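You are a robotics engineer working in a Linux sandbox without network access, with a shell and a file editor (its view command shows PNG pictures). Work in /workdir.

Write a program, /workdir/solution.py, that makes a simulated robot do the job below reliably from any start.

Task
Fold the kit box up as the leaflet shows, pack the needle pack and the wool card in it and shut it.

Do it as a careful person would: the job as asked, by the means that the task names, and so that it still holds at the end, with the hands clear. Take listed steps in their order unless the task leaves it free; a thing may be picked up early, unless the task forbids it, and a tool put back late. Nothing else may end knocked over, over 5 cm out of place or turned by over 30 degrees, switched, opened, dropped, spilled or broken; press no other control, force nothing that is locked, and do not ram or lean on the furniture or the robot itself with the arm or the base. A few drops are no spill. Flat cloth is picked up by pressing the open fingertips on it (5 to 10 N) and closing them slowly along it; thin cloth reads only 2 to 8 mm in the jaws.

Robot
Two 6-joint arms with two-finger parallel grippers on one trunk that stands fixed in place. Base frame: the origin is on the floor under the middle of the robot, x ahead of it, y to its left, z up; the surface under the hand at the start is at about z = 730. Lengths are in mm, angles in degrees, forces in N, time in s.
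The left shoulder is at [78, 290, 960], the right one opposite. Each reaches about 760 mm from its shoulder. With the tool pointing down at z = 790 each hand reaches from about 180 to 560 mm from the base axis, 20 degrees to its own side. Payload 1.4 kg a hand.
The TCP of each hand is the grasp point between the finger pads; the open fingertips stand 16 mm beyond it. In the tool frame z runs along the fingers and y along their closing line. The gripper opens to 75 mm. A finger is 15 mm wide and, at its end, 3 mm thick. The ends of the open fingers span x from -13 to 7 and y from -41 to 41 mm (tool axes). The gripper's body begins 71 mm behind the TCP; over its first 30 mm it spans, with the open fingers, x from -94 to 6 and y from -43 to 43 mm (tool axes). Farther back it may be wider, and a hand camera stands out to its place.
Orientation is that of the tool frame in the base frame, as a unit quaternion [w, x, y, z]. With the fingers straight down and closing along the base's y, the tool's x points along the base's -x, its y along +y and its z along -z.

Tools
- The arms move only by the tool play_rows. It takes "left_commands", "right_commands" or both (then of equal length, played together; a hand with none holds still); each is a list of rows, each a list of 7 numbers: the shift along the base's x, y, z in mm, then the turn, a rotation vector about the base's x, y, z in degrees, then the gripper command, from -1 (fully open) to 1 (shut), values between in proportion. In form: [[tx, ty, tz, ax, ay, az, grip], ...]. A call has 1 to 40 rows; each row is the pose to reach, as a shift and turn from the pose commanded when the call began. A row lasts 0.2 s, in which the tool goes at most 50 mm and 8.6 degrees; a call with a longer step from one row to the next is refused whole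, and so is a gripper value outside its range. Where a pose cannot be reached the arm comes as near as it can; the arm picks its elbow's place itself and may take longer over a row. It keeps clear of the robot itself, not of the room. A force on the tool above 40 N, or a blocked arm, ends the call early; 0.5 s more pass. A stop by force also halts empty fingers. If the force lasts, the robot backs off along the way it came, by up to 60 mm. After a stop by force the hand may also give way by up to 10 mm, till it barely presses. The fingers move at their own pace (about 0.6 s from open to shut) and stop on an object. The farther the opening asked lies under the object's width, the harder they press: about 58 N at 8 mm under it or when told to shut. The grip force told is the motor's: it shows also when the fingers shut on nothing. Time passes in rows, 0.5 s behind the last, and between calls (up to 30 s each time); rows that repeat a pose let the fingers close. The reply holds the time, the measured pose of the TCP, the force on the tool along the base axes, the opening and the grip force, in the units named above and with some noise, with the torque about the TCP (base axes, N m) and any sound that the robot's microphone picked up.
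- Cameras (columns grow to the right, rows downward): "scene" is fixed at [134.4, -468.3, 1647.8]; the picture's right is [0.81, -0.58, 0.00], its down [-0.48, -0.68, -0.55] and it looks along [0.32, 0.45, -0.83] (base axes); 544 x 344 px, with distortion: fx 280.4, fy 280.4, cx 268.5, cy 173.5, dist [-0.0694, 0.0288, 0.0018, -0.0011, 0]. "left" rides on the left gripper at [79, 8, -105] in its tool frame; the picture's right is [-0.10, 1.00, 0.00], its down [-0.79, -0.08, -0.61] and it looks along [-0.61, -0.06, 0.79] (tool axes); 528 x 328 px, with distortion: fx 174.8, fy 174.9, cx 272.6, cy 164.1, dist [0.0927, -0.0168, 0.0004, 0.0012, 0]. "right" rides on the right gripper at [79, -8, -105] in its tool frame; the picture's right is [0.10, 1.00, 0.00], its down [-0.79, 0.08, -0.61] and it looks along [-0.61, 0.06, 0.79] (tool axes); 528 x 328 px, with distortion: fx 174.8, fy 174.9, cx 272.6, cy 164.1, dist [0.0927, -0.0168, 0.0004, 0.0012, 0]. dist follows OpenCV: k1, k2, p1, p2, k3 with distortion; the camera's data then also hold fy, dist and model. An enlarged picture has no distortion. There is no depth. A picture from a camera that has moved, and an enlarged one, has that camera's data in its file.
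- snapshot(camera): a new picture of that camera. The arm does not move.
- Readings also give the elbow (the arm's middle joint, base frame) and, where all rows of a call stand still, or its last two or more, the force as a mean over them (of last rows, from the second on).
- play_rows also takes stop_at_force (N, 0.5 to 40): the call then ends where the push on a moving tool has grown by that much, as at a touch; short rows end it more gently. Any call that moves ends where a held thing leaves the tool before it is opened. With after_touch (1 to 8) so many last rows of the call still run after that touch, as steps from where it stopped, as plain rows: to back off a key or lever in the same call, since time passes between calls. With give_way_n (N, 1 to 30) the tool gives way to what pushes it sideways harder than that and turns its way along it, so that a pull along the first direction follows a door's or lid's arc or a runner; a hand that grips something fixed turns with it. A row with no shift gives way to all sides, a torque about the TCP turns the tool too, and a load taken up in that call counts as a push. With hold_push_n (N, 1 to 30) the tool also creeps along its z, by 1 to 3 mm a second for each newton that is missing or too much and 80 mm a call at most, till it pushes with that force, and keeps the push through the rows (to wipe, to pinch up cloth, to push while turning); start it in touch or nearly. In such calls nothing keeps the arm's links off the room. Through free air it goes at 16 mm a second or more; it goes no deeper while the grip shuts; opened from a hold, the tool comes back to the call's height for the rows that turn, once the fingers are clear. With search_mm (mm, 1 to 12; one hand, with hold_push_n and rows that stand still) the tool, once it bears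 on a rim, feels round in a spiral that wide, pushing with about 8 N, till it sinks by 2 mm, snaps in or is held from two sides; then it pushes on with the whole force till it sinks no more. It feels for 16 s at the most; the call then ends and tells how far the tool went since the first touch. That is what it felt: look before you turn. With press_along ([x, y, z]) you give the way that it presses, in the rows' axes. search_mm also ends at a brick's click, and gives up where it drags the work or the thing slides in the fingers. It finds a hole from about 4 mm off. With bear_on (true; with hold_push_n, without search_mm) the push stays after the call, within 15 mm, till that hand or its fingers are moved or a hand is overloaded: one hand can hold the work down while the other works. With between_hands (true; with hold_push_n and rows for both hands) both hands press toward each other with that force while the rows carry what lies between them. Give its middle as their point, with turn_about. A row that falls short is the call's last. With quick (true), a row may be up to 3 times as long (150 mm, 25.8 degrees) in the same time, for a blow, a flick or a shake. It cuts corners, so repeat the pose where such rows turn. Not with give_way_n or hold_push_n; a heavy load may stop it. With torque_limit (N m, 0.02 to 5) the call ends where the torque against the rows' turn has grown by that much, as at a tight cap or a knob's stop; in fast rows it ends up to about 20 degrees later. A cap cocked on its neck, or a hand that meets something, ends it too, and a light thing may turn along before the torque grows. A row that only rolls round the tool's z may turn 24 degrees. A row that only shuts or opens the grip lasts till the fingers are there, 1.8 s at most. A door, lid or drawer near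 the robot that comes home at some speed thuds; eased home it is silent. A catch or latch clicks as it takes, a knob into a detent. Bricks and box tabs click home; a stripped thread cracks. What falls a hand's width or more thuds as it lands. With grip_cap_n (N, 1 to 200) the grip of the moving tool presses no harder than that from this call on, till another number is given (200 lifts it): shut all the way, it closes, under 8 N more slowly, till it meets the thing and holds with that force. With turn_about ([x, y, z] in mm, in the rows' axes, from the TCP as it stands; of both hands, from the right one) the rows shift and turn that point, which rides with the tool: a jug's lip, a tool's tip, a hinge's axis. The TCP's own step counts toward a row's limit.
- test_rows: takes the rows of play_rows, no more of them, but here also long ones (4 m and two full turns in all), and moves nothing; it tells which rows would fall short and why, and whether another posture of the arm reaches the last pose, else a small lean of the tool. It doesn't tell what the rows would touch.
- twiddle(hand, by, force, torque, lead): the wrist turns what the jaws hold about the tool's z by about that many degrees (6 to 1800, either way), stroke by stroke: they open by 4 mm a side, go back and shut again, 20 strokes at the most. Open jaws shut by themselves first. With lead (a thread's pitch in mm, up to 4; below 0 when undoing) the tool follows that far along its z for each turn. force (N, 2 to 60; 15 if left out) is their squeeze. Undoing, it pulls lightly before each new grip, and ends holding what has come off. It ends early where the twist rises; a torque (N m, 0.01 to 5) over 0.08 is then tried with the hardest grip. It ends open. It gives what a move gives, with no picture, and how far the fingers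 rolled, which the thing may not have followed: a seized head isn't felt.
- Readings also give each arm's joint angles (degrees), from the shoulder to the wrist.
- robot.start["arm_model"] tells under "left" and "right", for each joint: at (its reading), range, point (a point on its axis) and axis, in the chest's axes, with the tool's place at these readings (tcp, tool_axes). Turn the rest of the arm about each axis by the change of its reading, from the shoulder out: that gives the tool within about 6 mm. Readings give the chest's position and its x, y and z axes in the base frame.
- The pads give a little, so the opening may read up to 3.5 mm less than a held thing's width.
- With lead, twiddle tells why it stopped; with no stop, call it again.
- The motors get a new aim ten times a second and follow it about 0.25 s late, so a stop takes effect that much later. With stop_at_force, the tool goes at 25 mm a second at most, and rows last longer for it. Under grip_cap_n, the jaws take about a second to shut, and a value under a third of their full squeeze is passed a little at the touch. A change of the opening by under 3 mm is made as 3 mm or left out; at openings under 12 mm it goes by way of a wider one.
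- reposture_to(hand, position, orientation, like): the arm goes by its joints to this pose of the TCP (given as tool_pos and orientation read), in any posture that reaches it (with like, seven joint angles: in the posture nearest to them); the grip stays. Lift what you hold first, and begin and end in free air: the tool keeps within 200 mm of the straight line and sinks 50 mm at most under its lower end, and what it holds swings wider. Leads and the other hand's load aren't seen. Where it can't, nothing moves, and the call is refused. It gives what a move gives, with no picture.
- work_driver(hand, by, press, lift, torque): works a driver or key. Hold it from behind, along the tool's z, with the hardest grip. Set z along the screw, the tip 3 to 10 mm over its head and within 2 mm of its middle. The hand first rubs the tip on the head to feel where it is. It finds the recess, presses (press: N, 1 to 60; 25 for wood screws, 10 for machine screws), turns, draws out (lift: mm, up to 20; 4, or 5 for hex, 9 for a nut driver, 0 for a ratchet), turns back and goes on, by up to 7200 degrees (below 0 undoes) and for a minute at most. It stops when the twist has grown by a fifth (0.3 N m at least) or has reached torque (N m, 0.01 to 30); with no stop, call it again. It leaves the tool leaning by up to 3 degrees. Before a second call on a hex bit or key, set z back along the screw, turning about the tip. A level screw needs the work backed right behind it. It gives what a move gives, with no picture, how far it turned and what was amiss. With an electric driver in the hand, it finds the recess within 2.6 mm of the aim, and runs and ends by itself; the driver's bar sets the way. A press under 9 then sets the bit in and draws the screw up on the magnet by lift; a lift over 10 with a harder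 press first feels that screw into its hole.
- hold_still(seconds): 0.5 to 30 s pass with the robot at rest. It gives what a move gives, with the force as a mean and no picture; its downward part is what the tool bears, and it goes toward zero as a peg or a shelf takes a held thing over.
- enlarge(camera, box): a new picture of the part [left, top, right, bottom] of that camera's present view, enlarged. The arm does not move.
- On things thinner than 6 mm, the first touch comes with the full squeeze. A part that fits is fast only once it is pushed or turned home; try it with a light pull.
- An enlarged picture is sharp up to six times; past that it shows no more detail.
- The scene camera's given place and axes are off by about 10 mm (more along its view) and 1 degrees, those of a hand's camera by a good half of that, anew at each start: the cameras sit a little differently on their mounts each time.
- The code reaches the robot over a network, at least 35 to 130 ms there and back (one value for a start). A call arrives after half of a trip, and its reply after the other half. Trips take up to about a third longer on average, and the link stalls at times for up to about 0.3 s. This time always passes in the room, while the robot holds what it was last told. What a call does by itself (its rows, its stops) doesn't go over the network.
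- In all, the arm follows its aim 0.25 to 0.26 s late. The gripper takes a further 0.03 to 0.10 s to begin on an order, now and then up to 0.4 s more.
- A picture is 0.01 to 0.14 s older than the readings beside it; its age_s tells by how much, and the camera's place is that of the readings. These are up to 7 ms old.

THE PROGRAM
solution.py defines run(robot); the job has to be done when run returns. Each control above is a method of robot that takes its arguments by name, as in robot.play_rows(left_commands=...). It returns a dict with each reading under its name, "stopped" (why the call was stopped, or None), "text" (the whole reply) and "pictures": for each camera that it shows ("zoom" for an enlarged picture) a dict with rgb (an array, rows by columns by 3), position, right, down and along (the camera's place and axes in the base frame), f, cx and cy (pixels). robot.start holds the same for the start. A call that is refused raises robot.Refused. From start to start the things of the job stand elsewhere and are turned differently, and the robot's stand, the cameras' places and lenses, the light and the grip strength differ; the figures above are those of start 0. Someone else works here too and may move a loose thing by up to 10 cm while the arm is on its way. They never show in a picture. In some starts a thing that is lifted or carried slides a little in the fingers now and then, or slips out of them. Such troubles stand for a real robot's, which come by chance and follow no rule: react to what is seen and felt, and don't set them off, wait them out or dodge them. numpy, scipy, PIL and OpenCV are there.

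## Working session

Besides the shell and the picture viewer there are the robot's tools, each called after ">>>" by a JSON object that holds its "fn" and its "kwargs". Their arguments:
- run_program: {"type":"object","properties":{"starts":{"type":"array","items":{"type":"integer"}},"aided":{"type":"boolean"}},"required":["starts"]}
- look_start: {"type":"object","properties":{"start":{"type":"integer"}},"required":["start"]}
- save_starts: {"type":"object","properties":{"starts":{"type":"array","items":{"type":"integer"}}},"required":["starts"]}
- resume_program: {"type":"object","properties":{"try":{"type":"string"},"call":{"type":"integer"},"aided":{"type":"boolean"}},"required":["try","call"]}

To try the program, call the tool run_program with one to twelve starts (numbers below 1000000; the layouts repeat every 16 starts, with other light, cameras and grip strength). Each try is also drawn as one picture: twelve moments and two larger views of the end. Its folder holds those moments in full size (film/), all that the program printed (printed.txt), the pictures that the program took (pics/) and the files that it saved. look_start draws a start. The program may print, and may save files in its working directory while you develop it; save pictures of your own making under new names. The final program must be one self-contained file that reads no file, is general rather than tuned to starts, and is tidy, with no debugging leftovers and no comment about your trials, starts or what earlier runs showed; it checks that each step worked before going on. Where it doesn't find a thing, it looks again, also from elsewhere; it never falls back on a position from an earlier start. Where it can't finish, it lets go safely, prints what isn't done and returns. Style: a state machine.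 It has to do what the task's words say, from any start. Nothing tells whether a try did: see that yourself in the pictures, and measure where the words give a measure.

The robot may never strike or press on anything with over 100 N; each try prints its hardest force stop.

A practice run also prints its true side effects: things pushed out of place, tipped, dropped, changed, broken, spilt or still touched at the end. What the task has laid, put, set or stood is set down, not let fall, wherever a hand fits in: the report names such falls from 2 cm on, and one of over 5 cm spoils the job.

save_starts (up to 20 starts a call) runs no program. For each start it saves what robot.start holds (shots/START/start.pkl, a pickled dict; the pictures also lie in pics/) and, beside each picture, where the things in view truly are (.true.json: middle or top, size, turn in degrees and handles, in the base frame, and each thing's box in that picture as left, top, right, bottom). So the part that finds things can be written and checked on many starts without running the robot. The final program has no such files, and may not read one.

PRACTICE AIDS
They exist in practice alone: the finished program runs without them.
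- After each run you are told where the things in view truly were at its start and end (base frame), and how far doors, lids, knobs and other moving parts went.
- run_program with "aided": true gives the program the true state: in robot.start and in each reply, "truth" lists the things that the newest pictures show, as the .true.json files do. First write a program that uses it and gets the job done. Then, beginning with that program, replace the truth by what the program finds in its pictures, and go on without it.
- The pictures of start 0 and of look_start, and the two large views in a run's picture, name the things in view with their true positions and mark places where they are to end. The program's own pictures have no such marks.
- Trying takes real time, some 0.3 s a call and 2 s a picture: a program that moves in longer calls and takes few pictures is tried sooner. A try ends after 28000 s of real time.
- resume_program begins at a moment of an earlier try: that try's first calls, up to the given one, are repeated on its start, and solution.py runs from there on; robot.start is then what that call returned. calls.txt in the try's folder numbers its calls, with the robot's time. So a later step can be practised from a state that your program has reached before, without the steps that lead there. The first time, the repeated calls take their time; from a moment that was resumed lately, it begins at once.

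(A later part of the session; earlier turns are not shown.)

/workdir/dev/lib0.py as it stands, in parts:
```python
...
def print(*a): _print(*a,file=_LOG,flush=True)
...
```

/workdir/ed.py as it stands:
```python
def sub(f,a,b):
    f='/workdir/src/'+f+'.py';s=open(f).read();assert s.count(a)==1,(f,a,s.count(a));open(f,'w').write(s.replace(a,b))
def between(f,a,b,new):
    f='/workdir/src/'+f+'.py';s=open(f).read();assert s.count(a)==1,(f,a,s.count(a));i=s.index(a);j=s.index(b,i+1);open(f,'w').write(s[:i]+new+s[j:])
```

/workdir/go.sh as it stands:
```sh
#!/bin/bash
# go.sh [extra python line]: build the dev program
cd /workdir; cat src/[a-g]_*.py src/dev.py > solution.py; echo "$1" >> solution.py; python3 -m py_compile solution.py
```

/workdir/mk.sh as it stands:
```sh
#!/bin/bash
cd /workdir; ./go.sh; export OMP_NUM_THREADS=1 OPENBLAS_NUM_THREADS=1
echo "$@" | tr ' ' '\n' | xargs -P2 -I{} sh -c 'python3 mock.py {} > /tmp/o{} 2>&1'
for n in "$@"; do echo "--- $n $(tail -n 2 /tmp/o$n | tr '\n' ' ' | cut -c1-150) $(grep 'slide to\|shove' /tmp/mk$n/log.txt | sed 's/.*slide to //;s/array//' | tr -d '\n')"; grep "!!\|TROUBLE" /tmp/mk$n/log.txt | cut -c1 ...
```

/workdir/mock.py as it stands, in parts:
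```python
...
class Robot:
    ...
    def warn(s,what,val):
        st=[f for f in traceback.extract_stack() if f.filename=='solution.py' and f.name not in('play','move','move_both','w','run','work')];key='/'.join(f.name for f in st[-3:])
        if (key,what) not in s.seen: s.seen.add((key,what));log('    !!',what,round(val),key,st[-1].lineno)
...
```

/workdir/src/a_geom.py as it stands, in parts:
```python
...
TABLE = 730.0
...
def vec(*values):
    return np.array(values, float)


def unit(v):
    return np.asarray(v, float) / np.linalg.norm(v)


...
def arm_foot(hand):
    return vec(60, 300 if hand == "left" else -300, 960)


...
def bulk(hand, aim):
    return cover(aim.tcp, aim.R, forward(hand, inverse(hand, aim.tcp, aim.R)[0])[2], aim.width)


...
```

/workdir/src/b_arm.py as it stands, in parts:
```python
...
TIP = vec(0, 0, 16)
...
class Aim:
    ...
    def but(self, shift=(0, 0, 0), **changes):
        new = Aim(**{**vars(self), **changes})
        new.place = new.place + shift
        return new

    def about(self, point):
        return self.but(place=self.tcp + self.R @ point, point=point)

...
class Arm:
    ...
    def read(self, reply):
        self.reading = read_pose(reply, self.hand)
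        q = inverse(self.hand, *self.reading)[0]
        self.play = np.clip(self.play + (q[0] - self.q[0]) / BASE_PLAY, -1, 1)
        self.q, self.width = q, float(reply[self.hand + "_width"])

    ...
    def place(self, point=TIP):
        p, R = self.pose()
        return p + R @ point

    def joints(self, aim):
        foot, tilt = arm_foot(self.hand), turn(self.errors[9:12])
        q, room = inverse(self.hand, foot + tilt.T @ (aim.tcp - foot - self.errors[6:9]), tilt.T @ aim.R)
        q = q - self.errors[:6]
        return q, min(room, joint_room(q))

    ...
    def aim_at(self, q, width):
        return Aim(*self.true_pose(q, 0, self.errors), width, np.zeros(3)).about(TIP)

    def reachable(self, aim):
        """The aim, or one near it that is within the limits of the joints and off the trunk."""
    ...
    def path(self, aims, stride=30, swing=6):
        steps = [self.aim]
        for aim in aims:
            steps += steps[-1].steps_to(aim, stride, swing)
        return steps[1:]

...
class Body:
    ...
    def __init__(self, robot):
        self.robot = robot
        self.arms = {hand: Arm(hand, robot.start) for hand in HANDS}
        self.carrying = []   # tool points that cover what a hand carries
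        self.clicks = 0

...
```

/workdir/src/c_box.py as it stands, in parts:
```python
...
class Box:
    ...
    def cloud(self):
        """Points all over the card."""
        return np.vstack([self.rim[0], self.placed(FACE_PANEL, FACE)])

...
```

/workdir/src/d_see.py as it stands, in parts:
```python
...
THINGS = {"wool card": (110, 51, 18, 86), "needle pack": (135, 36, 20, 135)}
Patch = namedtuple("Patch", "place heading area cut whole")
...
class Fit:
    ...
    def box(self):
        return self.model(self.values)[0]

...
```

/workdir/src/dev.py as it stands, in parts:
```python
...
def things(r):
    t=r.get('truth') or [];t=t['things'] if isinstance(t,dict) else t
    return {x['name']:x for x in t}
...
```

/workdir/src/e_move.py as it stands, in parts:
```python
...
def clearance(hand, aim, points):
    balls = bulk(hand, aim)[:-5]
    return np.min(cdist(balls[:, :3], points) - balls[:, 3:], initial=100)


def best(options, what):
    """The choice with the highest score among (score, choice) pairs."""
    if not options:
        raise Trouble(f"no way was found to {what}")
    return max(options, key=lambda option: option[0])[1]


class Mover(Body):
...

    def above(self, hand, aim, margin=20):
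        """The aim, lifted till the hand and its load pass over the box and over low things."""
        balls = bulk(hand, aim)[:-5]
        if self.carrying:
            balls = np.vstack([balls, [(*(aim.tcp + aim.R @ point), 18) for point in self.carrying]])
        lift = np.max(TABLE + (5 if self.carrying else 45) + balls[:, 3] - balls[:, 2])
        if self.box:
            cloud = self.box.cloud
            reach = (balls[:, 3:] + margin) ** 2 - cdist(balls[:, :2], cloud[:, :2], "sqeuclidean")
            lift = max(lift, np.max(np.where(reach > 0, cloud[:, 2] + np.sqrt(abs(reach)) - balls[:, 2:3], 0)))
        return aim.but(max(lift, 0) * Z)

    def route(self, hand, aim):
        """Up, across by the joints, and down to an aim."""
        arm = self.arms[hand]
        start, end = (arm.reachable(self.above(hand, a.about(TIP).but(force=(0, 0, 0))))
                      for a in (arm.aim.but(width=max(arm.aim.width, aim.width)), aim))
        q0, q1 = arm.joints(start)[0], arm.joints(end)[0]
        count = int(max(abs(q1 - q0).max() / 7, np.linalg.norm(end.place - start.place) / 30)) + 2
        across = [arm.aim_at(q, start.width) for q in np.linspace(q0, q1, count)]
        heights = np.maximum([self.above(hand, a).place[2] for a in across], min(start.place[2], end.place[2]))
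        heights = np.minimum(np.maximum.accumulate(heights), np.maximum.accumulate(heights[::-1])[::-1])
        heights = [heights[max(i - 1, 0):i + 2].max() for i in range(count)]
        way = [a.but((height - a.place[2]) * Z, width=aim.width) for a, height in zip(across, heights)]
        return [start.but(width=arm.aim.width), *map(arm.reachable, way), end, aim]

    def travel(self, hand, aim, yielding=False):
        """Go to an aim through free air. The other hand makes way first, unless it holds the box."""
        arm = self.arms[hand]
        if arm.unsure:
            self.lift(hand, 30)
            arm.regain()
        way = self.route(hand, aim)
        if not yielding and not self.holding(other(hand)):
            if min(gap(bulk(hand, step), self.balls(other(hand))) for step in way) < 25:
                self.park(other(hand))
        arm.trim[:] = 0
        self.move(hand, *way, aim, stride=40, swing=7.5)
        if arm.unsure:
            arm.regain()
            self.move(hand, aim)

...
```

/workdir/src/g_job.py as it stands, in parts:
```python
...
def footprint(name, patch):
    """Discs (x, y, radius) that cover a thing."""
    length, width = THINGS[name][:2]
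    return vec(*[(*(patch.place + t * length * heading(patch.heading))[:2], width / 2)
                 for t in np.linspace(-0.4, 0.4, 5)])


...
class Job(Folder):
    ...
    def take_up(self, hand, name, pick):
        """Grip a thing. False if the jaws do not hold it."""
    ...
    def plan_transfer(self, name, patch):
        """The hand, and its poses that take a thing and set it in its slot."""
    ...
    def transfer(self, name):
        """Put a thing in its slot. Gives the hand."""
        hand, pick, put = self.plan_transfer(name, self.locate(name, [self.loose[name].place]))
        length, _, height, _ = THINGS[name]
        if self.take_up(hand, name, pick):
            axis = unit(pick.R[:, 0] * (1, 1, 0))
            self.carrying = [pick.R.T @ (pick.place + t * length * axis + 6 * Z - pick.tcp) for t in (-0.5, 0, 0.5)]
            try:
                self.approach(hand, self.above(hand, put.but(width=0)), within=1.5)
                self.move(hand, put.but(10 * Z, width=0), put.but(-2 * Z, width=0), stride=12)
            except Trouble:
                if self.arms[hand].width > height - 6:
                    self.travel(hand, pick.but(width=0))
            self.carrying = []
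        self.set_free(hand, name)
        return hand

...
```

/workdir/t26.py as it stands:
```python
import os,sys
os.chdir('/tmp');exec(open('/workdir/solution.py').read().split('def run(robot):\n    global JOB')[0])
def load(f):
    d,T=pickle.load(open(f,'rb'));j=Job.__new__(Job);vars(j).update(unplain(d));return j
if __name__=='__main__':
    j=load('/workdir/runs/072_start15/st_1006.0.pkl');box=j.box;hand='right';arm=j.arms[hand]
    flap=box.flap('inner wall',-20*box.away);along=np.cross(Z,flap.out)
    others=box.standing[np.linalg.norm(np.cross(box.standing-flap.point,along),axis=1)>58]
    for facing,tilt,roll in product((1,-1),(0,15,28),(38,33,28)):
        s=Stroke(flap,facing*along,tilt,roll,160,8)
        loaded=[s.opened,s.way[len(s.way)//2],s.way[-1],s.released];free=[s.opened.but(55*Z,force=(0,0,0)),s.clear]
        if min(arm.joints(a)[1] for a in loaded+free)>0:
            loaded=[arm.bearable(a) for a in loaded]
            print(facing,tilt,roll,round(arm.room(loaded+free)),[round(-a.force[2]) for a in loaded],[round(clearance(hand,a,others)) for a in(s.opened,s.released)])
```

```bash
cd /workdir && cat > t28.py <<'E'
from t26 import *
j=load('/workdir/runs/078_start15/st_1865.5.pkl');box=j.box
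patch=Patch(vec(504.9,441.7,730),180,1,False,True);name='wool card'
hand,pick,put=j.plan_transfer(name,patch);arm=j.arms[hand]
arm.aim=pick.but(width=0);length=110
axis = unit(pick.R[:, 0] * (1, 1, 0))
j.carrying = [pick.R.T @ (pick.place + t * length * axis + 6 * Z - pick.tcp) for t in (-0.5, 0, 0.5)]
way=j.route(hand,j.above(hand,put.but(width=0)))
print('top',box.cloud[:,2].max()-TABLE)
for a in arm.path(way,40,7.5):
    c=vec(*[a.tcp+a.R@p for p in j.carrying])
    print(a.place-TABLE*Z,a.R[:,2]*10,round(clearance(hand,a,box.standing)),round(cdist(c,box.standing).min()),arm.joints(a)[0].round())
E
python3 t28.py | head -50; cat mock.py | head -70
```

```text
top 168.94397671387333
[504.9 441.7  17. ] [ 1.7 -0.  -9.8] 100 281 [-16.  55.  73.  40.  90. -18.]
[504.9 441.7  20.2] [ 1.7 -0.  -9.8] 100 280 [-16.  54.  73.  40.  90. -18.]
[514.3 414.4  23.4] [ 1.7 -0.  -9.9] 100 253 [-12.  55.  72.  41.  91. -15.]
[522.1 386.4  26.5] [ 1.7 -0.  -9.9] 100 225 [ -9.  55.  70.  43.  91. -11.]
[528.2 357.9  29.6] [ 1.6 -0.  -9.9] 100 198 [-5. 55. 69. 44. 92. -7.]
[532.6 328.9  32.7] [ 1.6 -0.  -9.9] 100 171 [-2. 56. 67. 45. 92. -4.]
[535.2 299.6  35.8] [ 1.6 -0.  -9.9] 78 145 [ 2. 56. 66. 46. 93. -0.]
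[536.1 270.1  38.8] [ 1.5  0.  -9.9] 56 121 [ 5. 57. 65. 47. 93.  3.]
[535.8 260.2  77.4] [ 1.5  0.  -9.9] 63 89 [ 6. 54. 60. 54. 93.  5.]
[535.5 250.3 116.1] [ 1.5  0.  -9.9] 73 66 [ 7. 53. 54. 62. 94.  6.]
[535.2 240.4 154.8] [ 1.5  0.  -9.9] 76 64 [ 9. 54. 43. 72. 94.  7.]
[525.2 227.4 145.3] [  0.8   0.2 -10. ] 58 50 [10. 58. 37. 78. 94.  9.]
[515.2 214.3 135.8] [  0.    0.3 -10. ] 40 36 [12. 65. 28. 85. 94. 10.]
[509.6 186.2 135.9] [  0.1   0.4 -10. ] 24 10 [15. 64. 28. 85. 95. 14.]
[502.2 158.6 135. ] [  0.1   0.5 -10. ] 19 15 [19. 65. 28. 85. 95. 18.]
[493.3 131.4 134. ] [  0.2   0.6 -10. ] 11 19 [22. 65. 28. 85. 96. 21.]
[492.1 100.  155.2] [  0.9   0.4 -10. ] 30 39 [26. 62. 28. 84. 96. 25.]
[492.3  66.5 138.4] [ 1.6  0.1 -9.9] 39 47 [29. 58. 38. 73. 97. 29.]
[479.1  39.2 125.3] [ 1.6  0.1 -9.9] 47 56 [33. 58. 41. 70. 97. 32.]
[471.6  26.  104.5] [ 1.6  0.1 -9.9] 49 60 [35. 58. 45. 66. 97. 34.]
[464.2  12.8  83.8] [ 1.6  0.1 -9.9] 36 44 [36. 59. 49. 62. 98. 36.]
[447.7 -12.8  83.8] [ 1.6  0.1 -9.9] 52 38 [40. 60. 48. 63. 98. 39.]
[429.6 -37.4  83.8] [ 1.7  0.1 -9.9] 69 38 [43. 60. 46. 63. 99. 43.]
[410.1 -60.9  83.3] [ 1.7  0.1 -9.8] 54 48 [47. 61. 45. 64. 99. 47.]
[410.1 -60.9  68.4] [ 1.7  0.1 -9.8] 47 38 [47. 61. 48. 61. 99. 47.]
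[410.1 -60.9  68.4] [ 1.7  0.1 -9.8] 47 38 [47. 61. 48. 61. 99. 47.]
"""dry run of solution.py on an ideal arm and a drawn world in which every expectation comes true. usage: mock.py start"""
import sys,pickle,json,glob,os,numpy as np,cv2,traceback
from scipy.spatial.transform import Rotation as Ro
N=int(sys.argv[1]);os.makedirs(f'/tmp/mk{N}',exist_ok=True);os.chdir(f'/tmp/mk{N}')
G={};exec(compile(open('/workdir/solution.py').read(),'solution.py','exec'),G);globals().update({k:v for k,v in G.items() if k not in('log',)});log=G['log']
EDGE={9:160,1:190,2:200,4:190,5:190,6:200,11:205,7:255,12:245,13:230,15:255,0:300,3:300,10:310,8:330,14:295}[N]
class Robot:
    class Refused(Exception): pass
    def __init__(s):
        s.start=pickle.load(open(f'/workdir/shots/{N}/start.pkl','rb'));T={}
        for f in glob.glob(f'/workdir/shots/{N}/pics/*.true.json'):
            t=json.load(open(f));T.update({x['name']:x for x in(t['things'] if isinstance(t,dict) else t)})
        s.box=Box(*T['kit box']['centre'][:2],T['kit box']['yaw']);s.items={n:[vec(*T[n]['centre'][:2],730),T[n]['yaw']] for n in THINGS}
        s.r=dict(s.start,text='',stopped=None);s.n=0;s.seen=set();s.held={}
        s.V={h:View(Arm(h,s.start),s.start['pictures'][h],np.zeros((0,4))) for h in HANDS}
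    def warn(s,what,val):
        st=[f for f in traceback.extract_stack() if f.filename=='solution.py' and f.name not in('play','move','move_both','w','run','work')];key='/'.join(f.name for f in st[-3:])
        if (key,what) not in s.seen: s.seen.add((key,what));log('    !!',what,round(val),key,st[-1].lineno)
    def play_rows(s,left_commands=None,right_commands=None,**k):
        s.n+=1;P={h:read_pose(s.r,h) for h in HANDS};C={'left':left_commands,'right':right_commands};Q=dict(P);job=G['JOB']
        assert len(left_commands or right_commands)<=40
        free=any(f.name=='travel' for f in traceback.extract_stack())
        for i in range(len(left_commands or right_commands)):
            for h,c in C.items():
                if c: Q[h]=(P[h][0]+c[i][:3],turn(c[i][3:6])@P[h][1]);s.r[h+'_width']=max((1-c[i][6])*37.5,2.3)
            A={h:Aim(*Q[h],s.r[h+'_width'],np.zeros(3)) for h in Q};B={h:bulk(h,A[h]) for h in Q};g=gap(B['left'],B['right'])
            if g<-5: s.warn('arms gap',g)
            for h in Q:
                if not C[h]: continue
                q,room=inverse(h,*Q[h])
                if room<-1: s.warn(h+' limit '+str(q.round()),room)
                d=trunk_gap(h,B[h])
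                if d<-2: s.warn(h+' near body',d)
                if free and job.box and 0<i<len(C[h])-4 and len(job.box.standing):
                    d=clearance(h,A[h],job.box.standing)
                    if d<-3: s.warn(h+' hits box',d)
        for h in Q:
            x,y,z,w=Ro.from_matrix(Q[h][1]).as_quat();s.r[h+'_tool_pos']=list(Q[h][0]);s.r[h+'_orientation']=[w,x,y,z]
            tip=Q[h][0]+16*Q[h][1][:,2];hd=bearing(Q[h][1][:,0])
            if h in s.held and s.r[h+'_width']>30: s.items[s.held.pop(h)]=[vec(*tip[:2],733 if job.state=='pack' else 730),hd]
            for n,(p,_) in s.items.items():
                if s.r[h+'_width']<5 and np.linalg.norm(tip-p)<25 and job.state in('pack','make_room'): s.held[h]=n
            if h in s.held: s.r[h+'_width']=THINGS[s.held[h]][1]-2
        s.r['time_s']=s.r['time_s']+.5+.2*len(left_commands or right_commands)
        return dict(s.r)
    def hold_still(s,**k): return dict(s.r)
    def snapshot(s,camera):
        v=s.V[camera];p,R=read_pose(s.r,camera);cam=(p+R@v.mount[0],R@v.mount[1]);K=2
        g=v.on_plane(np.dstack(np.indices((328,528))[::-1]),730,cam);im=np.where((g[...,:1]>EDGE),vec(200,200,200),vec(70,35,30)).repeat(K,0).repeat(K,1).astype('u1')
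        im[v.drawn(s.box,cam,K)]=(190,150,105)
        def poly(P,c): cv2.fillConvexPoly(im,cv2.convexHull(((v.pixels(P,cam)+.5)*K-.5).round().astype('i4')),c)
        for n,(c,a) in s.items.items():
            _,w,h,l=THINGS[n];P=c+vec(*product((-l/2,l/2),(-w/2,w/2),(0,h)))@turn(Z*a).T
            if ((P-cam[0])@cam[1][:,2]).min()>20 and s.box.angles['lid']<60: poly(P,(150,30,40) if 'wool' in n else(35,80,100))
        for k in(1,-1): poly(p+(vec((5.5,2.1,15.5),(0,0,5),(-55,0,-28),(-55,12,-28),(6,24,-48),(6,0,-70),(-90,0,-70))+(0,s.r[camera+'_width']/2,0))*(1,k,1)@R.T,(25,25,25))
        pic=dict(rgb=cv2.resize(im,(528,328),interpolation=cv2.INTER_AREA),position=cam[0],right=cam[1][:,0],down=cam[1][:,1],along=cam[1][:,2],f=v.f,cx=v.centre[0],cy=v.centre[1])
        return dict(s.r,pictures={camera:pic})
r=Robot();_look=Mover.look
def look(s,*a,**k):
    if s.state!='find_things': r.box=s.box
    return _look(s,*a,**k)
Mover.look=look
G['find_apexes']=lambda views:views[0].pixels(APEXES,views[0].mount)
G['run'](r);print('mock ok',r.n,'calls')
```

```bash
cd /workdir && python3 - <<'E'
from ed import *
between('e_move','    def above(self','    def travel(self','''    def above(self, hand, aim, margin=20):
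        """The aim, lifted till the hand and its load pass over the box and over low things."""
        load = [(*(aim.tcp + aim.R @ ball[:3]), ball[3]) for ball in self.carrying]
        balls = np.vstack([bulk(hand, aim)[:-5], *load])
        lift = np.max(TABLE + (0 if load else 45) + balls[:, 3] - balls[:, 2])
        if self.box:
            cloud = self.box.cloud
            reach = (balls[:, 3:] + margin) ** 2 - cdist(balls[:, :2], cloud[:, :2], "sqeuclidean")
            lift = max(lift, np.max(np.where(reach > 0, cloud[:, 2] + np.sqrt(abs(reach)) - balls[:, 2:3], 0)))
        return aim.but(max(lift, 0) * Z)

    def route(self, hand, aim):
        """Up, across by the joints, and down to an aim. The arm draws in where it gets no higher as it is."""
        arm, options = self.arms[hand], []
        start, end = (arm.reachable(self.above(hand, a.about(TIP).but(force=(0, 0, 0))))
                      for a in (arm.aim.but(width=max(arm.aim.width, aim.width)), aim))
        q0, q1 = arm.joints(start)[0], arm.joints(end)[0]
        count = int(max(abs(q1 - q0).max() / 7, np.linalg.norm(end.place - start.place) / 30)) + 2
        for bow in (0, 50, 100, 150):
            across = [arm.aim_at(q, start.width) for q in np.linspace(q0, q1, count)]
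            across = [a.but(bow * min(1, 2.5 * t, 2.5 - 2.5 * t) * unit((arm_foot(hand) - a.place) * (1, 1, 0)))
                      for a, t in zip(across, np.linspace(0, 1, count))]
            heights = np.maximum([self.above(hand, a).place[2] for a in across], min(start.place[2], end.place[2]))
            heights = np.minimum(np.maximum.accumulate(heights), np.maximum.accumulate(heights[::-1])[::-1])
            way = [arm.reachable(a.but((heights[max(i - 1, 0):i + 2].max() - a.place[2]) * Z))
                   for i, a in enumerate(across)]
            lack = sum(self.above(hand, a, 14).place[2] - a.place[2] for a in way)
            options.append((-lack - bow / 20, [a.but(width=aim.width) for a in way]))
            if lack < 3:
                break
        return [start.but(width=arm.aim.width), *best(options, "get across"), end, aim]

''')
sub('g_job','''        length, _, height, _ = THINGS[name]
        if self.take_up(hand, name, pick):
            axis = unit(pick.R[:, 0] * (1, 1, 0))
            self.carrying = [pick.R.T @ (pick.place + t * length * axis + 6 * Z - pick.tcp) for t in (-0.5, 0, 0.5)]
''','''        height = THINGS[name][2]
        if self.take_up(hand, name, pick):
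            self.carrying = [vec(*pick.R.T @ (vec(x, y, TABLE + 12) - pick.tcp), radius)
                             for x, y, radius in footprint(name, self.loose[name])]
''')
sub('b_arm','# tool points that cover what a hand carries','# balls, in the tool frame, that cover what a hand carries')
s=open('mock.py').read()
s=s.replace("""                    if d<-3: s.warn(h+' hits box',d)
""","""                    if d<-3: s.warn(h+' hits box',d)
                    if job.carrying:
                        d=min(cdist([Q[h][0]+Q[h][1]@b[:3]],job.box.standing).min()-b[3] for b in job.carrying)
                        if d<4: s.warn(h+' load hits box',d)
""")
open('mock.py','w').write(s)
s=open('t28.py').read()
s=s.replace("j.carrying = [pick.R.T @ (pick.place + t * length * axis + 6 * Z - pick.tcp) for t in (-0.5, 0, 0.5)]","j.carrying=[vec(*pick.R.T @ (vec(x, y, TABLE + 12) - pick.tcp), radius) for x, y, radius in footprint(name, patch)]").replace("a.R@p for","a.R@p[:3] for")
open('t28.py','w').write(s)
E
./go.sh; python3 t28.py | awk 'NR%2'; MAXL=5 ./mk.sh 15 8 9 2
```

```text
top 168.94397671387333
[504.9 441.7  21.4] [ 1.7 -0.  -9.8] 100 278 [-16.  54.  73.  40.  90. -18.]
[508.3 383.8  27. ] [ 1.7 -0.  -9.9] 100 223 [ -9.  52.  76.  40.  91. -11.]
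[504.6 327.2  32.4] [ 1.6 -0.  -9.9] 92 170 [-2. 49. 80. 39. 92. -4.]
[494.2 272.7  58. ] [ 1.5  0.  -9.9] 43 111 [ 5. 45. 81. 42. 93.  3.]
[489.1 255.2 119.8] [ 1.5  0.  -9.9] 56 72 [ 7. 40. 75. 53. 94.  6.]
[484.8 233.3 173.8] [ 1.5  0.  -9.9] 59 67 [10. 38. 66. 65. 94.  9.]
[479.2 193.6 206.9] [ 1.5  0.  -9.9] 46 54 [15. 39. 56. 73. 95. 14.]
[468.  140.7 206.9] [ 1.5  0.1 -9.9] 42 51 [22. 41. 53. 75. 96. 21.]
[461.5  83.1 177.6] [ 1.6  0.1 -9.9] 56 63 [29. 46. 52. 72. 97. 28.]
[447.   24.9 128.4] [ 1.6  0.1 -9.9] 68 69 [36. 51. 54. 65. 98. 36.]
[436.7  -4.   91.6] [ 1.6  0.1 -9.9] 54 47 [40. 54. 55. 60. 98. 39.]
[410.1 -60.9  82.9] [ 1.7  0.1 -9.8] 54 56 [47. 61. 45. 64. 99. 47.]
[410.1 -60.9  62.9] [ 1.7  0.1 -9.8] 45 46 [47. 61. 49. 60. 99. 47.]
--- 15 The box is folded, packed and shut. mock ok 829 calls    shove needle pack ('right', ([  0., -80.,   0.]))(370,80,3)(420,60,3)(395,-30,3)(420,-50,3)
    !! left near body -4 arrange_for/arrange/slide 1266
--- 8 The box is folded, packed and shut. mock ok 896 calls  (390,120,177)(475,80,177)(435,-50,177)(435,50,177)(390,50,177)(475,50,177)(435,30,177)
--- 9 The box is folded, packed and shut. mock ok 833 calls    shove needle pack ('right', ([  0., -40.,   0.]))(380,100,3)(400,100,3)(405,50,3)(395,-30,3)
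--- 2 The box is folded, packed and shut. mock ok 806 calls    shove wool card ('left', ([  0., 100.,   0.]))(390,-120,3)(375,-10,3)(405,-50,3)
```

```bash
cd /workdir && ls && wc -l src/*.py && cat go.sh mk.sh last.sh cl.sh ed.py
```

```text
__pycache__
cal.pkl
cal2.pkl
cl.sh
dev
ed.py
geo.py
go.sh
last.sh
lg.sh
log.txt
mk.sh
mock.py
mont.py
old
pics
rs.sh
runs
shots
solution.py
src
start0
t.py
t10.py
t11.py
t12.py
t13.py
t14.py
t15.py
t16.py
t2.py
t20.py
t21.py
t22.py
t23.py
t24.py
t25.py
t26.py
t27.py
t28.py
t3.py
t4.py
t5.py
t6.py
t7.py
t8.py
t9.py
v
   193 src/a_geom.py
   233 src/b_arm.py
   171 src/c_box.py
   342 src/d_see.py
   113 src/dev.py
   172 src/e_move.py
   431 src/f_fold.py
   400 src/g_job.py
  2055 total
#!/bin/bash
# go.sh [extra python line]: build the dev program
cd /workdir; cat src/[a-g]_*.py src/dev.py > solution.py; echo "$1" >> solution.py; python3 -m py_compile solution.py
#!/bin/bash
cd /workdir; ./go.sh; export OMP_NUM_THREADS=1 OPENBLAS_NUM_THREADS=1
echo "$@" | tr ' ' '\n' | xargs -P2 -I{} sh -c 'python3 mock.py {} > /tmp/o{} 2>&1'
for n in "$@"; do echo "--- $n $(tail -n 2 /tmp/o$n | tr '\n' ' ' | cut -c1-150) $(grep 'slide to\|shove' /tmp/mk$n/log.txt | sed 's/.*slide to //;s/array//' | tr -d '\n')"; grep "!!\|TROUBLE" /tmp/mk$n/log.txt | cut -c1-170 | awk '!s[$0]++' | head -${MAXL:-8}; done
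#!/bin/bash
ls -d /workdir/runs/* | sort | tail -${1:-1}
#!/bin/bash
# cl.sh RUN from to [pattern-to-drop]
awk -v a=$2 -v b=$3 '{if(match($0,/^ +#[0-9]+/)){n=substr($1,2)+0}; if(n>=a&&n<=b)print}' /workdir/runs/$1*/calls_log.txt | grep -v "${4:-settle\|travel}" | sed 's/  */ /g;s/\[ /[/g;s/ \]/]/g;s/^ //;s/ [a-z_<>]*\// /' | cut -c1-200
def sub(f,a,b):
    f='/workdir/src/'+f+'.py';s=open(f).read();assert s.count(a)==1,(f,a,s.count(a));open(f,'w').write(s.replace(a,b))
def between(f,a,b,new):
    f='/workdir/src/'+f+'.py';s=open(f).read();assert s.count(a)==1,(f,a,s.count(a));i=s.index(a);j=s.index(b,i+1);open(f,'w').write(s[:i]+new+s[j:])
```

```bash
cd /workdir && cat src/g_job.py
```

```text
# ---------------------------------------------------------------- the job

LOOKOUTS = [(300, 180), (330, 430), (420, 120), (450, 350)]   # x, and y toward the hand's own side
SLOTS = {"wool card": -19, "needle pack": 36}                  # from the floor's middle toward the back wall

# state: what it achieves, how often it may run, and the creases that it works on
STATES = {
    "find_blank": ("finding the blank", 4, []),
    "calibrate": ("calibrating the arms on the blank", 4, []),
    "find_things": ("finding the needle pack and the wool card", 3, []),
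    "make_room": ("making room for the blank", 8, []),
    "sides": ("folding the sides up", 24, ["left side", "right side"]),
    "ears": ("folding the ears in", 10, [name for name in CREASES if name.endswith("ear")]),
    "front_wall": ("folding the front wall up", 14, ["front wall", "inner wall"]),
    "wall_top": ("folding the wall top over", 5, ["front wall", "inner wall"]),
    "inner_wall": ("locking the inner wall", 8, ["front wall", "inner wall"]),
    "lid_creases": ("folding the wings and the flap of the lid", 32, ["left lid wing", "right lid wing", "lid flap"]),
    "back_wall": ("folding the back wall up", 10, ["back wall", "lid"]),
    "pack": ("packing the box", 10, ["back wall"]),
    "shut": ("shutting the lid", 7, ["back wall", "lid"]),
}


def footprint(name, patch):
    """Discs (x, y, radius) that cover a thing."""
    length, width = THINGS[name][:2]
    return vec(*[(*(patch.place + t * length * heading(patch.heading))[:2], width / 2)
                 for t in np.linspace(-0.4, 0.4, 5)])


def takings(name, patch):
    """The poses that take a thing across its width, each with a mark for how upright it is."""
    width = THINGS[name][1]
    for flip, lean, roll in product((0, 180), (0, 10, 20, 30), (0, -8, 8, -16, 16)):
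        side, raised = heading(patch.heading + flip), 4 + 6 * sind(lean) + 0.6 * width * abs(sind(roll))
        yield (-0.25 * lean - abs(roll), side,
               Aim(patch.place + raised * Z, turn(side * roll) @ leaning(side, lean), min(width + 24, OPEN)))


class Job(Folder):
    """The state machine. A state does one step, measures the result, and names the state to go on with."""

    def __init__(self, robot):
        super().__init__(robot)
        self.state, self.visits, self.shaken = "find_blank", Counter(), False
        self.calibration, self.survey = None, []
        self.loose, self.packed = {}, set()

    def run(self):
        while self.state and self.visits[self.state] < STATES[self.state][1]:
            self.visits[self.state] += 1
            try:
                if self.shaken and STATES[self.state][2]:
                    self.look(self.front_hand if "front wall" in STATES[self.state][2] else self.lid_hand,
                              STATES[self.state][2])
                self.state, self.shaken = getattr(self, self.state)(), False
            except (Trouble, self.robot.Refused) as trouble:
                print(f"While {STATES[self.state][0]}: {trouble}.")
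                self.shaken = True
                self.stand_clear()
        self.stand_clear()
        if self.state:
            print("Not done:", ", ".join(STATES[state][0] for state in list(STATES)[list(STATES).index(self.state):]))
        else:
            print("The box is folded, packed and shut.")

    def stand_clear(self):
        """Let go of the card, and take both hands out of the way."""
        for hand in HANDS:
            arm = self.arms[hand]
            try:
                if self.box and clearance(hand, Aim(*arm.pose(), arm.width, np.zeros(3)), self.box.cloud) < 10:
                    arm.rest()
                    self.let_go(hand, min(arm.width + 15, OPEN), 50)
                self.park(hand)
            except (Trouble, self.robot.Refused) as trouble:
                print(f"While standing clear: {trouble}.")

    def angle(self, name):
        return self.box.angles[name]

    def survey_picture(self, hand, aim):
        self.travel(hand, aim)
        self.survey.append(self.picture(hand))
        return self.survey[-1]

    def measure_table(self, views):
        self.table_edge, self.far_limit = find_table_edge(views, self.box), self.box.cloud[:, 0].max() + 25

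    def find_blank(self):
        self.box, views = None, []
        for x, y in LOOKOUTS:
            for hand, sign in zip(HANDS, (1, -1)):
                views.append(self.survey_picture(hand, Aim(vec(x, sign * y, 970), leaning(-X, 10), OPEN)))
            self.calibration = Calibration(self.arms, find_blank(views))
            if sum(self.calibration.add(view) for view in views):
                self.calibration.solve()
                self.box = self.calibration.box
                self.measure_table(views)
                return "calibrate"
        raise Trouble("the blank is not in sight")

    def calibration_poses(self, hand, count):
        """Poses that show much of the blank and differ as much as they can in their joint angles."""
        aims = [aim for along, distance in product((-90, 50, 190), (250, 330))
                for aim in self.viewpoints(hand, self.box.place(0, along), distance)]
        aims = [aim for aim, (_, shown) in zip(aims, self.foresee(hand, Fit([], self.box), aims)) if shown > 170]
        if len(aims) < count:
            raise Trouble("the blank cannot be seen from enough sides")
        joints = vec(*[self.arms[hand].joints(aim)[0] for aim in aims])
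        joints /= joints.std(0)
        chosen = [np.argmin(np.linalg.norm(joints - joints.mean(0), axis=1))]
        while len(chosen) < count:
            chosen.append(np.argmax(cdist(joints, joints[chosen]).min(1)))
        return [aims[i] for i in chosen[:1] + sorted(chosen[1:], key=lambda i: joints[i, 5])]

    def calibrate(self):
        calibration, views = self.calibration, []
        for hand in HANDS:
            self.park(other(hand))
            for index, aim in enumerate(self.calibration_poses(hand, 9)):
                views.append(self.survey_picture(hand, aim))
                if calibration.add(views[-1]) and index < 2:
                    calibration.solve()
            calibration.apexes[hand] = views[-1], find_apexes(views[-9:])
        misses = calibration.solve()
        self.box = calibration.box
        good = Counter(view.arm.hand for (view, _, _), miss in zip(calibration.sightings, misses) if miss < 4)
        if min(good[hand] for hand in HANDS) < max(6, 0.4 * len(misses) - 1):
            return "find_blank"
        self.measure_table(views)
        return "find_things"

    def find_things(self):
        for name in THINGS:
            patches = [patch for view in self.survey for patch in view.find(name) if patch.whole or patch.cut]
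            patches.sort(key=lambda patch: (not patch.whole, -patch.area))
            self.locate(name, [patch.place for patch in patches[:3]])
        self.look(self.lid_hand)
        return "make_room"

    def overlook(self, spot):
        """A picture of a spot on the table, from as nearly above it as a hand gets."""
        hand = "left" if spot[1] > 0 else "right"
        aims = self.viewpoints(hand, spot, 260) or self.viewpoints(hand, spot * (0.8, 0.9, 1), 330)
        self.travel(hand, best([(-(aim.R @ GAZE)[2], aim) for aim in aims], "look at the table"))
        return self.picture(hand)

    def locate(self, name, hints):
        """Find a loose thing: first at the places hinted at, then all along the table."""
        for spot in [*hints, *[vec(x, y, TABLE) for x in (450, 560, 330) for y in (250, -250, 450, -450, 50)]]:
            for _ in range(3):
                patches = [patch for patch in self.overlook(spot).find(name) if patch.whole or patch.cut]
                if not patches:
                    break
                patch = max(patches, key=lambda patch: (patch.whole, patch.area))
                if patch.whole:
                    self.loose[name] = patch
                    return patch
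                spot = patch.place
        raise Trouble(f"the {name} is not in sight")

    def space(self, at, discs=None):
        """How far the card would be from the loose things, or from other discs, if the box lay elsewhere."""
        if discs is None:
            discs = np.vstack([footprint(name, patch) for name, patch in self.loose.items()])
        card = (self.box.rim[0] - self.box.place(0, 0)) @ turn(Z * (self.box.yaw - at.yaw)) + (at.x, at.y, 0)
        return np.min(cdist(discs[:, :2], card[:, :2]) - discs[:, 2:])

    def take_up(self, hand, name, pick):
        """Grip a thing. False if the jaws do not hold it."""
        _, width, height, _ = THINGS[name]
        self.park(other(hand))
        self.approach(hand, pick.but((height + 12) * Z))
        self.move(hand, pick, stride=12)
        self.settle(hand, within=1.5)
        return height - 6 < self.grip(hand, 0, cap=22) < width + 6

    def set_free(self, hand, name):
        arm = self.arms[hand]
        self.move(hand, arm.aim.but(width=min(max(arm.width, THINGS[name][1]) + 9, OPEN)))
        self.lift(hand, 60)

    def plan_shove(self, name, lane):
        """The hand, the grip and the shortest shift over bare table that get a thing out of the blank's lane."""
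        patch, cells = self.loose[name], GRID[..., :2].reshape(-1, 2)
        discs = footprint(name, patch)
        bare = from_above(self.survey, "table") > 0.5 + 0.2 * from_above(self.survey, "open")
        taken = cells[~bare.ravel() & (cdist(cells, discs[:, :2]).min(1) > discs[0, 2] + 55)]
        hand, farthest = "left" if patch.place[1] > 0 else "right", max(self.far_limit - 30 - max(discs[:, 0]), 0)
        for shift in sorted((vec(*step, 0) for step in product(range(-240, 241, 20), repeat=2)), key=np.linalg.norm):
            if (self.space(lane, discs + shift) > 42 and shift[0] <= farthest
                    and min(cdist(discs[:, :2] + t * shift[:2], taken).min() for t in (0.5, 1)) > discs[0, 2] + 25):
                options = [(mark, (hand, pick, shift)) for mark, _, pick in takings(name, patch)
                           if self.arms[hand].room([pick.but(way + up * Z) for way in (0, shift) for up in (0, 60)]) > 6]
                if options:
                    return best(options, f"shift the {name}")

    def make_room(self):
        sign = np.sign(self.box.back[1])
        lane = Box(max(self.table_edge + 105, 385), -15 * sign, 90 - 87 * sign)
        for name, patch in self.loose.items():
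            plan = self.space(lane, footprint(name, patch)) < 27 and self.plan_shove(name, lane)
            if plan and self.visits["make_room"] < 6:
                hand, pick, shift = plan
                if self.take_up(hand, name, pick):
                    self.move(hand, pick.but(shift, width=0), stride=12)
                self.set_free(hand, name)
                self.locate(name, [patch.place + shift, patch.place])
                return "make_room"
        return "sides"

    def arrange(self, *shifts, x=405, least=None):
        """Slide the box to where the hands work best, as far as the table and the loose things allow.

        That is at x, and by one of the shifts from the middle toward the lid's side; the farther from those, the
        nearer to the robot, down to the least x. True if the box was moved.
        """
        box, sign, options = self.box, np.sign(self.box.back[1]), []
        x, least = min(x, self.far_limit - 140), least or max(self.table_edge + 105, 375)
        for y, nearer, turned in product(range(-200, 201, 10), (0, 20, 40), (0, -7, 7, -14, 14)):
            off = min(abs(y - sign * shift) for shift in shifts)
            goal = Box(max(least, x - off / 2 - nearer), y, 90 - 87 * sign + turned, box.angles)
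            cost = off + 1.5 * nearer + 8 * abs(turned) + 0.2 * abs(y - box.y) + 6 * max(0, 35 - self.space(goal))
            options.append((cost, goal))
        for _, goal in sorted(options, key=lambda option: option[0]):
            offs = vec(goal.x - box.x, goal.y - box.y, wrapped(goal.yaw - box.yaw))
            if np.all(abs(offs) < vec(18, 40, 6) / (1 + self.shaken)):
                return False
            if min(self.space(box.toward(goal, t)) for t in np.linspace(0, 1, 9)) > min(12, self.space(box) - 1):
                self.slide(goal)
                self.look(self.lid_hand)
                return True
        return False

    def arrange_for(self, name, *shifts):
        """Slide the box to where a flap on its far side is in reach, or one on its near side lies on the table."""
        if (self.box.middle(name) - self.box.place(0, 0)) @ self.box.away > 0:
            return self.arrange(*shifts, x=390, least=max(self.table_edge + 55, 340))
        x = np.clip(self.table_edge + 160, 400, 475)
        return self.arrange(*shifts, x=x, least=x)

    def sides(self):
        low = [name for name in self.box.pair("side") if self.angle(name) < 85]
        if not low:
            return "ears"
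        name = low[0]
        if self.arrange_for(name, 120, -120):
            pass
        elif self.angle(name) < 45:
            self.look(self.stroke(name, HANDS, [along * self.box.back for along in (-25, 0, 25)], 130), [name])
        else:
            hand = self.sweep_side(name, 25 if self.angle(name) > 75 else 23)
            self.look(hand, [name], [ear for ear in CREASES if PANELS[ear][0] == name])
        return "sides"

    def fold_ears(self, hand, names, holding_places):
        peaks = {name: 157 + 7 * (self.angle(name) > 60) for name in names}
        ways = [self.ear_way(hand, name, peaks[name]) for name in names]
        self.travel(hand, self.above(hand, ways[0][0]))
        self.hold(other(hand), holding_places, sum(ways, []), 10)
        for name in names:
            self.fold_ear(hand, name, peaks[name])
        self.lift(other(hand), 40)
        self.look(hand, names, self.box.pair("side"))

    def ears(self):
        for hand, end, shift, holding in ((self.lid_hand, "back", 50, -140), (self.front_hand, "front", -50, 190)):
            names = [name for name in self.box.pair(f"{end} ear") if self.angle(name) < 85]
            if names:
                if not self.arrange(shift):
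                    self.fold_ears(hand, names, [self.box.place(0, holding, CARD)])
                return "ears"
        return "sides" if min(map(self.angle, self.box.pair("side"))) < 80 else "front_wall"

    def front_wall(self):
        hand = self.front_hand
        if self.angle("front wall") > 35:
            return "wall_top"
        if self.arrange(-50):
            pass
        elif self.angle("front wall") + self.angle("inner wall") > 21:
            self.pull_front(hand)
            self.look(hand, ["front wall", "inner wall"])
        else:
            self.stroke("inner wall", [hand], [-20 * self.box.away], 160, widest=6)
            self.look(hand, ["inner wall"])
        return "front_wall"

    def wall_top(self):
        self.bend_wall_top(self.front_hand)
        self.look(self.front_hand, ["front wall", "inner wall"], ["wall top"])
        return "inner_wall" if self.angle("wall top") + self.angle("inner wall") > 42 else "wall_top"

    def inner_wall(self):
        hand = self.front_hand
        if self.angle("front wall") < 78:
            self.clicks = 0
            self.lock_front(hand)
            self.look(hand, ["front wall"])
        if self.angle("front wall") < 78:
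            self.box = self.box.but({"wall top": 35, "inner wall": 50})
            self.look(hand, ["front wall", "inner wall"])
            return "wall_top"
        for across, force in ((0, 16), (-45, 20), (45, 20), (0, 25)):
            if self.clicks < 2:
                self.press_wall_top(hand, across, force)
        self.box = self.box.but(LOCKED)
        self.look(hand, ["front wall"], [*self.box.pair("side"), *self.box.pair("back ear")])
        return "lid_creases" if self.angle("front wall") > 83 and self.clicks >= 2 else "inner_wall"

    def lid_creases(self):
        hand, low = self.lid_hand, [name for name in self.box.pair("lid wing") if self.angle(name) < 86]
        if low:
            if not self.arrange_for(low[0], -50):
                self.look(self.stroke(low[0], [hand], [-10 * self.box.back], 167), low[:1])
        elif self.angle("lid flap") >= 62:
            return "back_wall"
        elif not self.arrange(-30):
            self.stroke("lid flap", [hand], [-15 * self.box.away], 128 + 6 * (self.angle("lid flap") > 54))
            self.look(hand, ["lid flap"])
        return "lid_creases"

    def back_wall(self):
        hand, ears = self.lid_hand, self.box.pair("back ear")
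        if self.angle("back wall") > 33:
            return "pack"
        sprung, flat = [name for name in ears if self.angle(name) < 82], self.angle("back wall") < 5
        if flat and self.arrange(30 if sprung else -30):
            pass
        elif flat and sprung:
            self.fold_ears(hand, sprung, [self.box.place(0, -71, 55)])
        elif self.angle("back wall") < 8:
            self.lift_lid(hand)
            self.look(hand, ["back wall"], ["lid"])
        else:
            self.sweep_lid(hand)
            self.look(hand, ["back wall"], ["lid"])
        return "back_wall"

    def plan_transfer(self, name, patch):
        """The hand, and its poses that take a thing and set it in its slot."""
        box, options = self.box, []
        shift = box.place(0, SLOTS[name], CARD) - patch.place
        for hand, (mark, side, pick) in product(HANDS, takings(name, patch)):
            put = pick.but(shift, R=turn(Z * (bearing(-box.away) - bearing(side))) @ pick.R, width=THINGS[name][1] + 8)
            room = self.arms[hand].room([pick, pick.but(40 * Z), put, put.but(75 * Z)])
            if room > 2:
                space = min(clearance(hand, aim, box.standing) for aim in (pick, put, put.but(75 * Z)))
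                options.append((2 * min(room, 12) + 1.5 * min(space, 4) + mark, (hand, pick, put)))
        return best(options, f"put the {name} in")

    def transfer(self, name):
        """Put a thing in its slot. Gives the hand."""
        hand, pick, put = self.plan_transfer(name, self.locate(name, [self.loose[name].place]))
        height = THINGS[name][2]
        if self.take_up(hand, name, pick):
            self.carrying = [vec(*pick.R.T @ (vec(x, y, TABLE + 12) - pick.tcp), radius)
                             for x, y, radius in footprint(name, self.loose[name])]
            try:
                self.approach(hand, self.above(hand, put.but(width=0)), within=1.5)
                self.move(hand, put.but(10 * Z, width=0), put.but(-2 * Z, width=0), stride=12)
            except Trouble:
                if self.arms[hand].width > height - 6:
                    self.travel(hand, pick.but(width=0))
            self.carrying = []
        self.set_free(hand, name)
        return hand

    def lies_inside(self, name):
        """Whether a thing lies lengthwise on the floor of the box."""
        box = self.box
        for patch in self.overlook(box.place(0, SLOTS[name])).find(name, TABLE + CARD):
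            offset = patch.place - box.place(0, SLOTS[name])
            if (abs(offset @ box.away) < 28 and abs(offset @ box.back) < 18
                    and abs(sind(patch.heading - box.yaw)) < 0.3):
                return True
        return False

    def pack(self):
        for name in SLOTS:
            if name not in self.packed:
                self.look(self.transfer(name))
                if self.lies_inside(name):
                    self.packed.add(name)
                return "pack"
        return "shut"

    def shut(self):
        if self.angle("back wall") > 82 and self.angle("back wall") + self.angle("lid") > 173:
            return None
        self.shut_lid(self.lid_hand)
        self.look(self.front_hand, ["back wall", "lid"])
        return "shut"


def run(robot):
    Job(robot).run()
```

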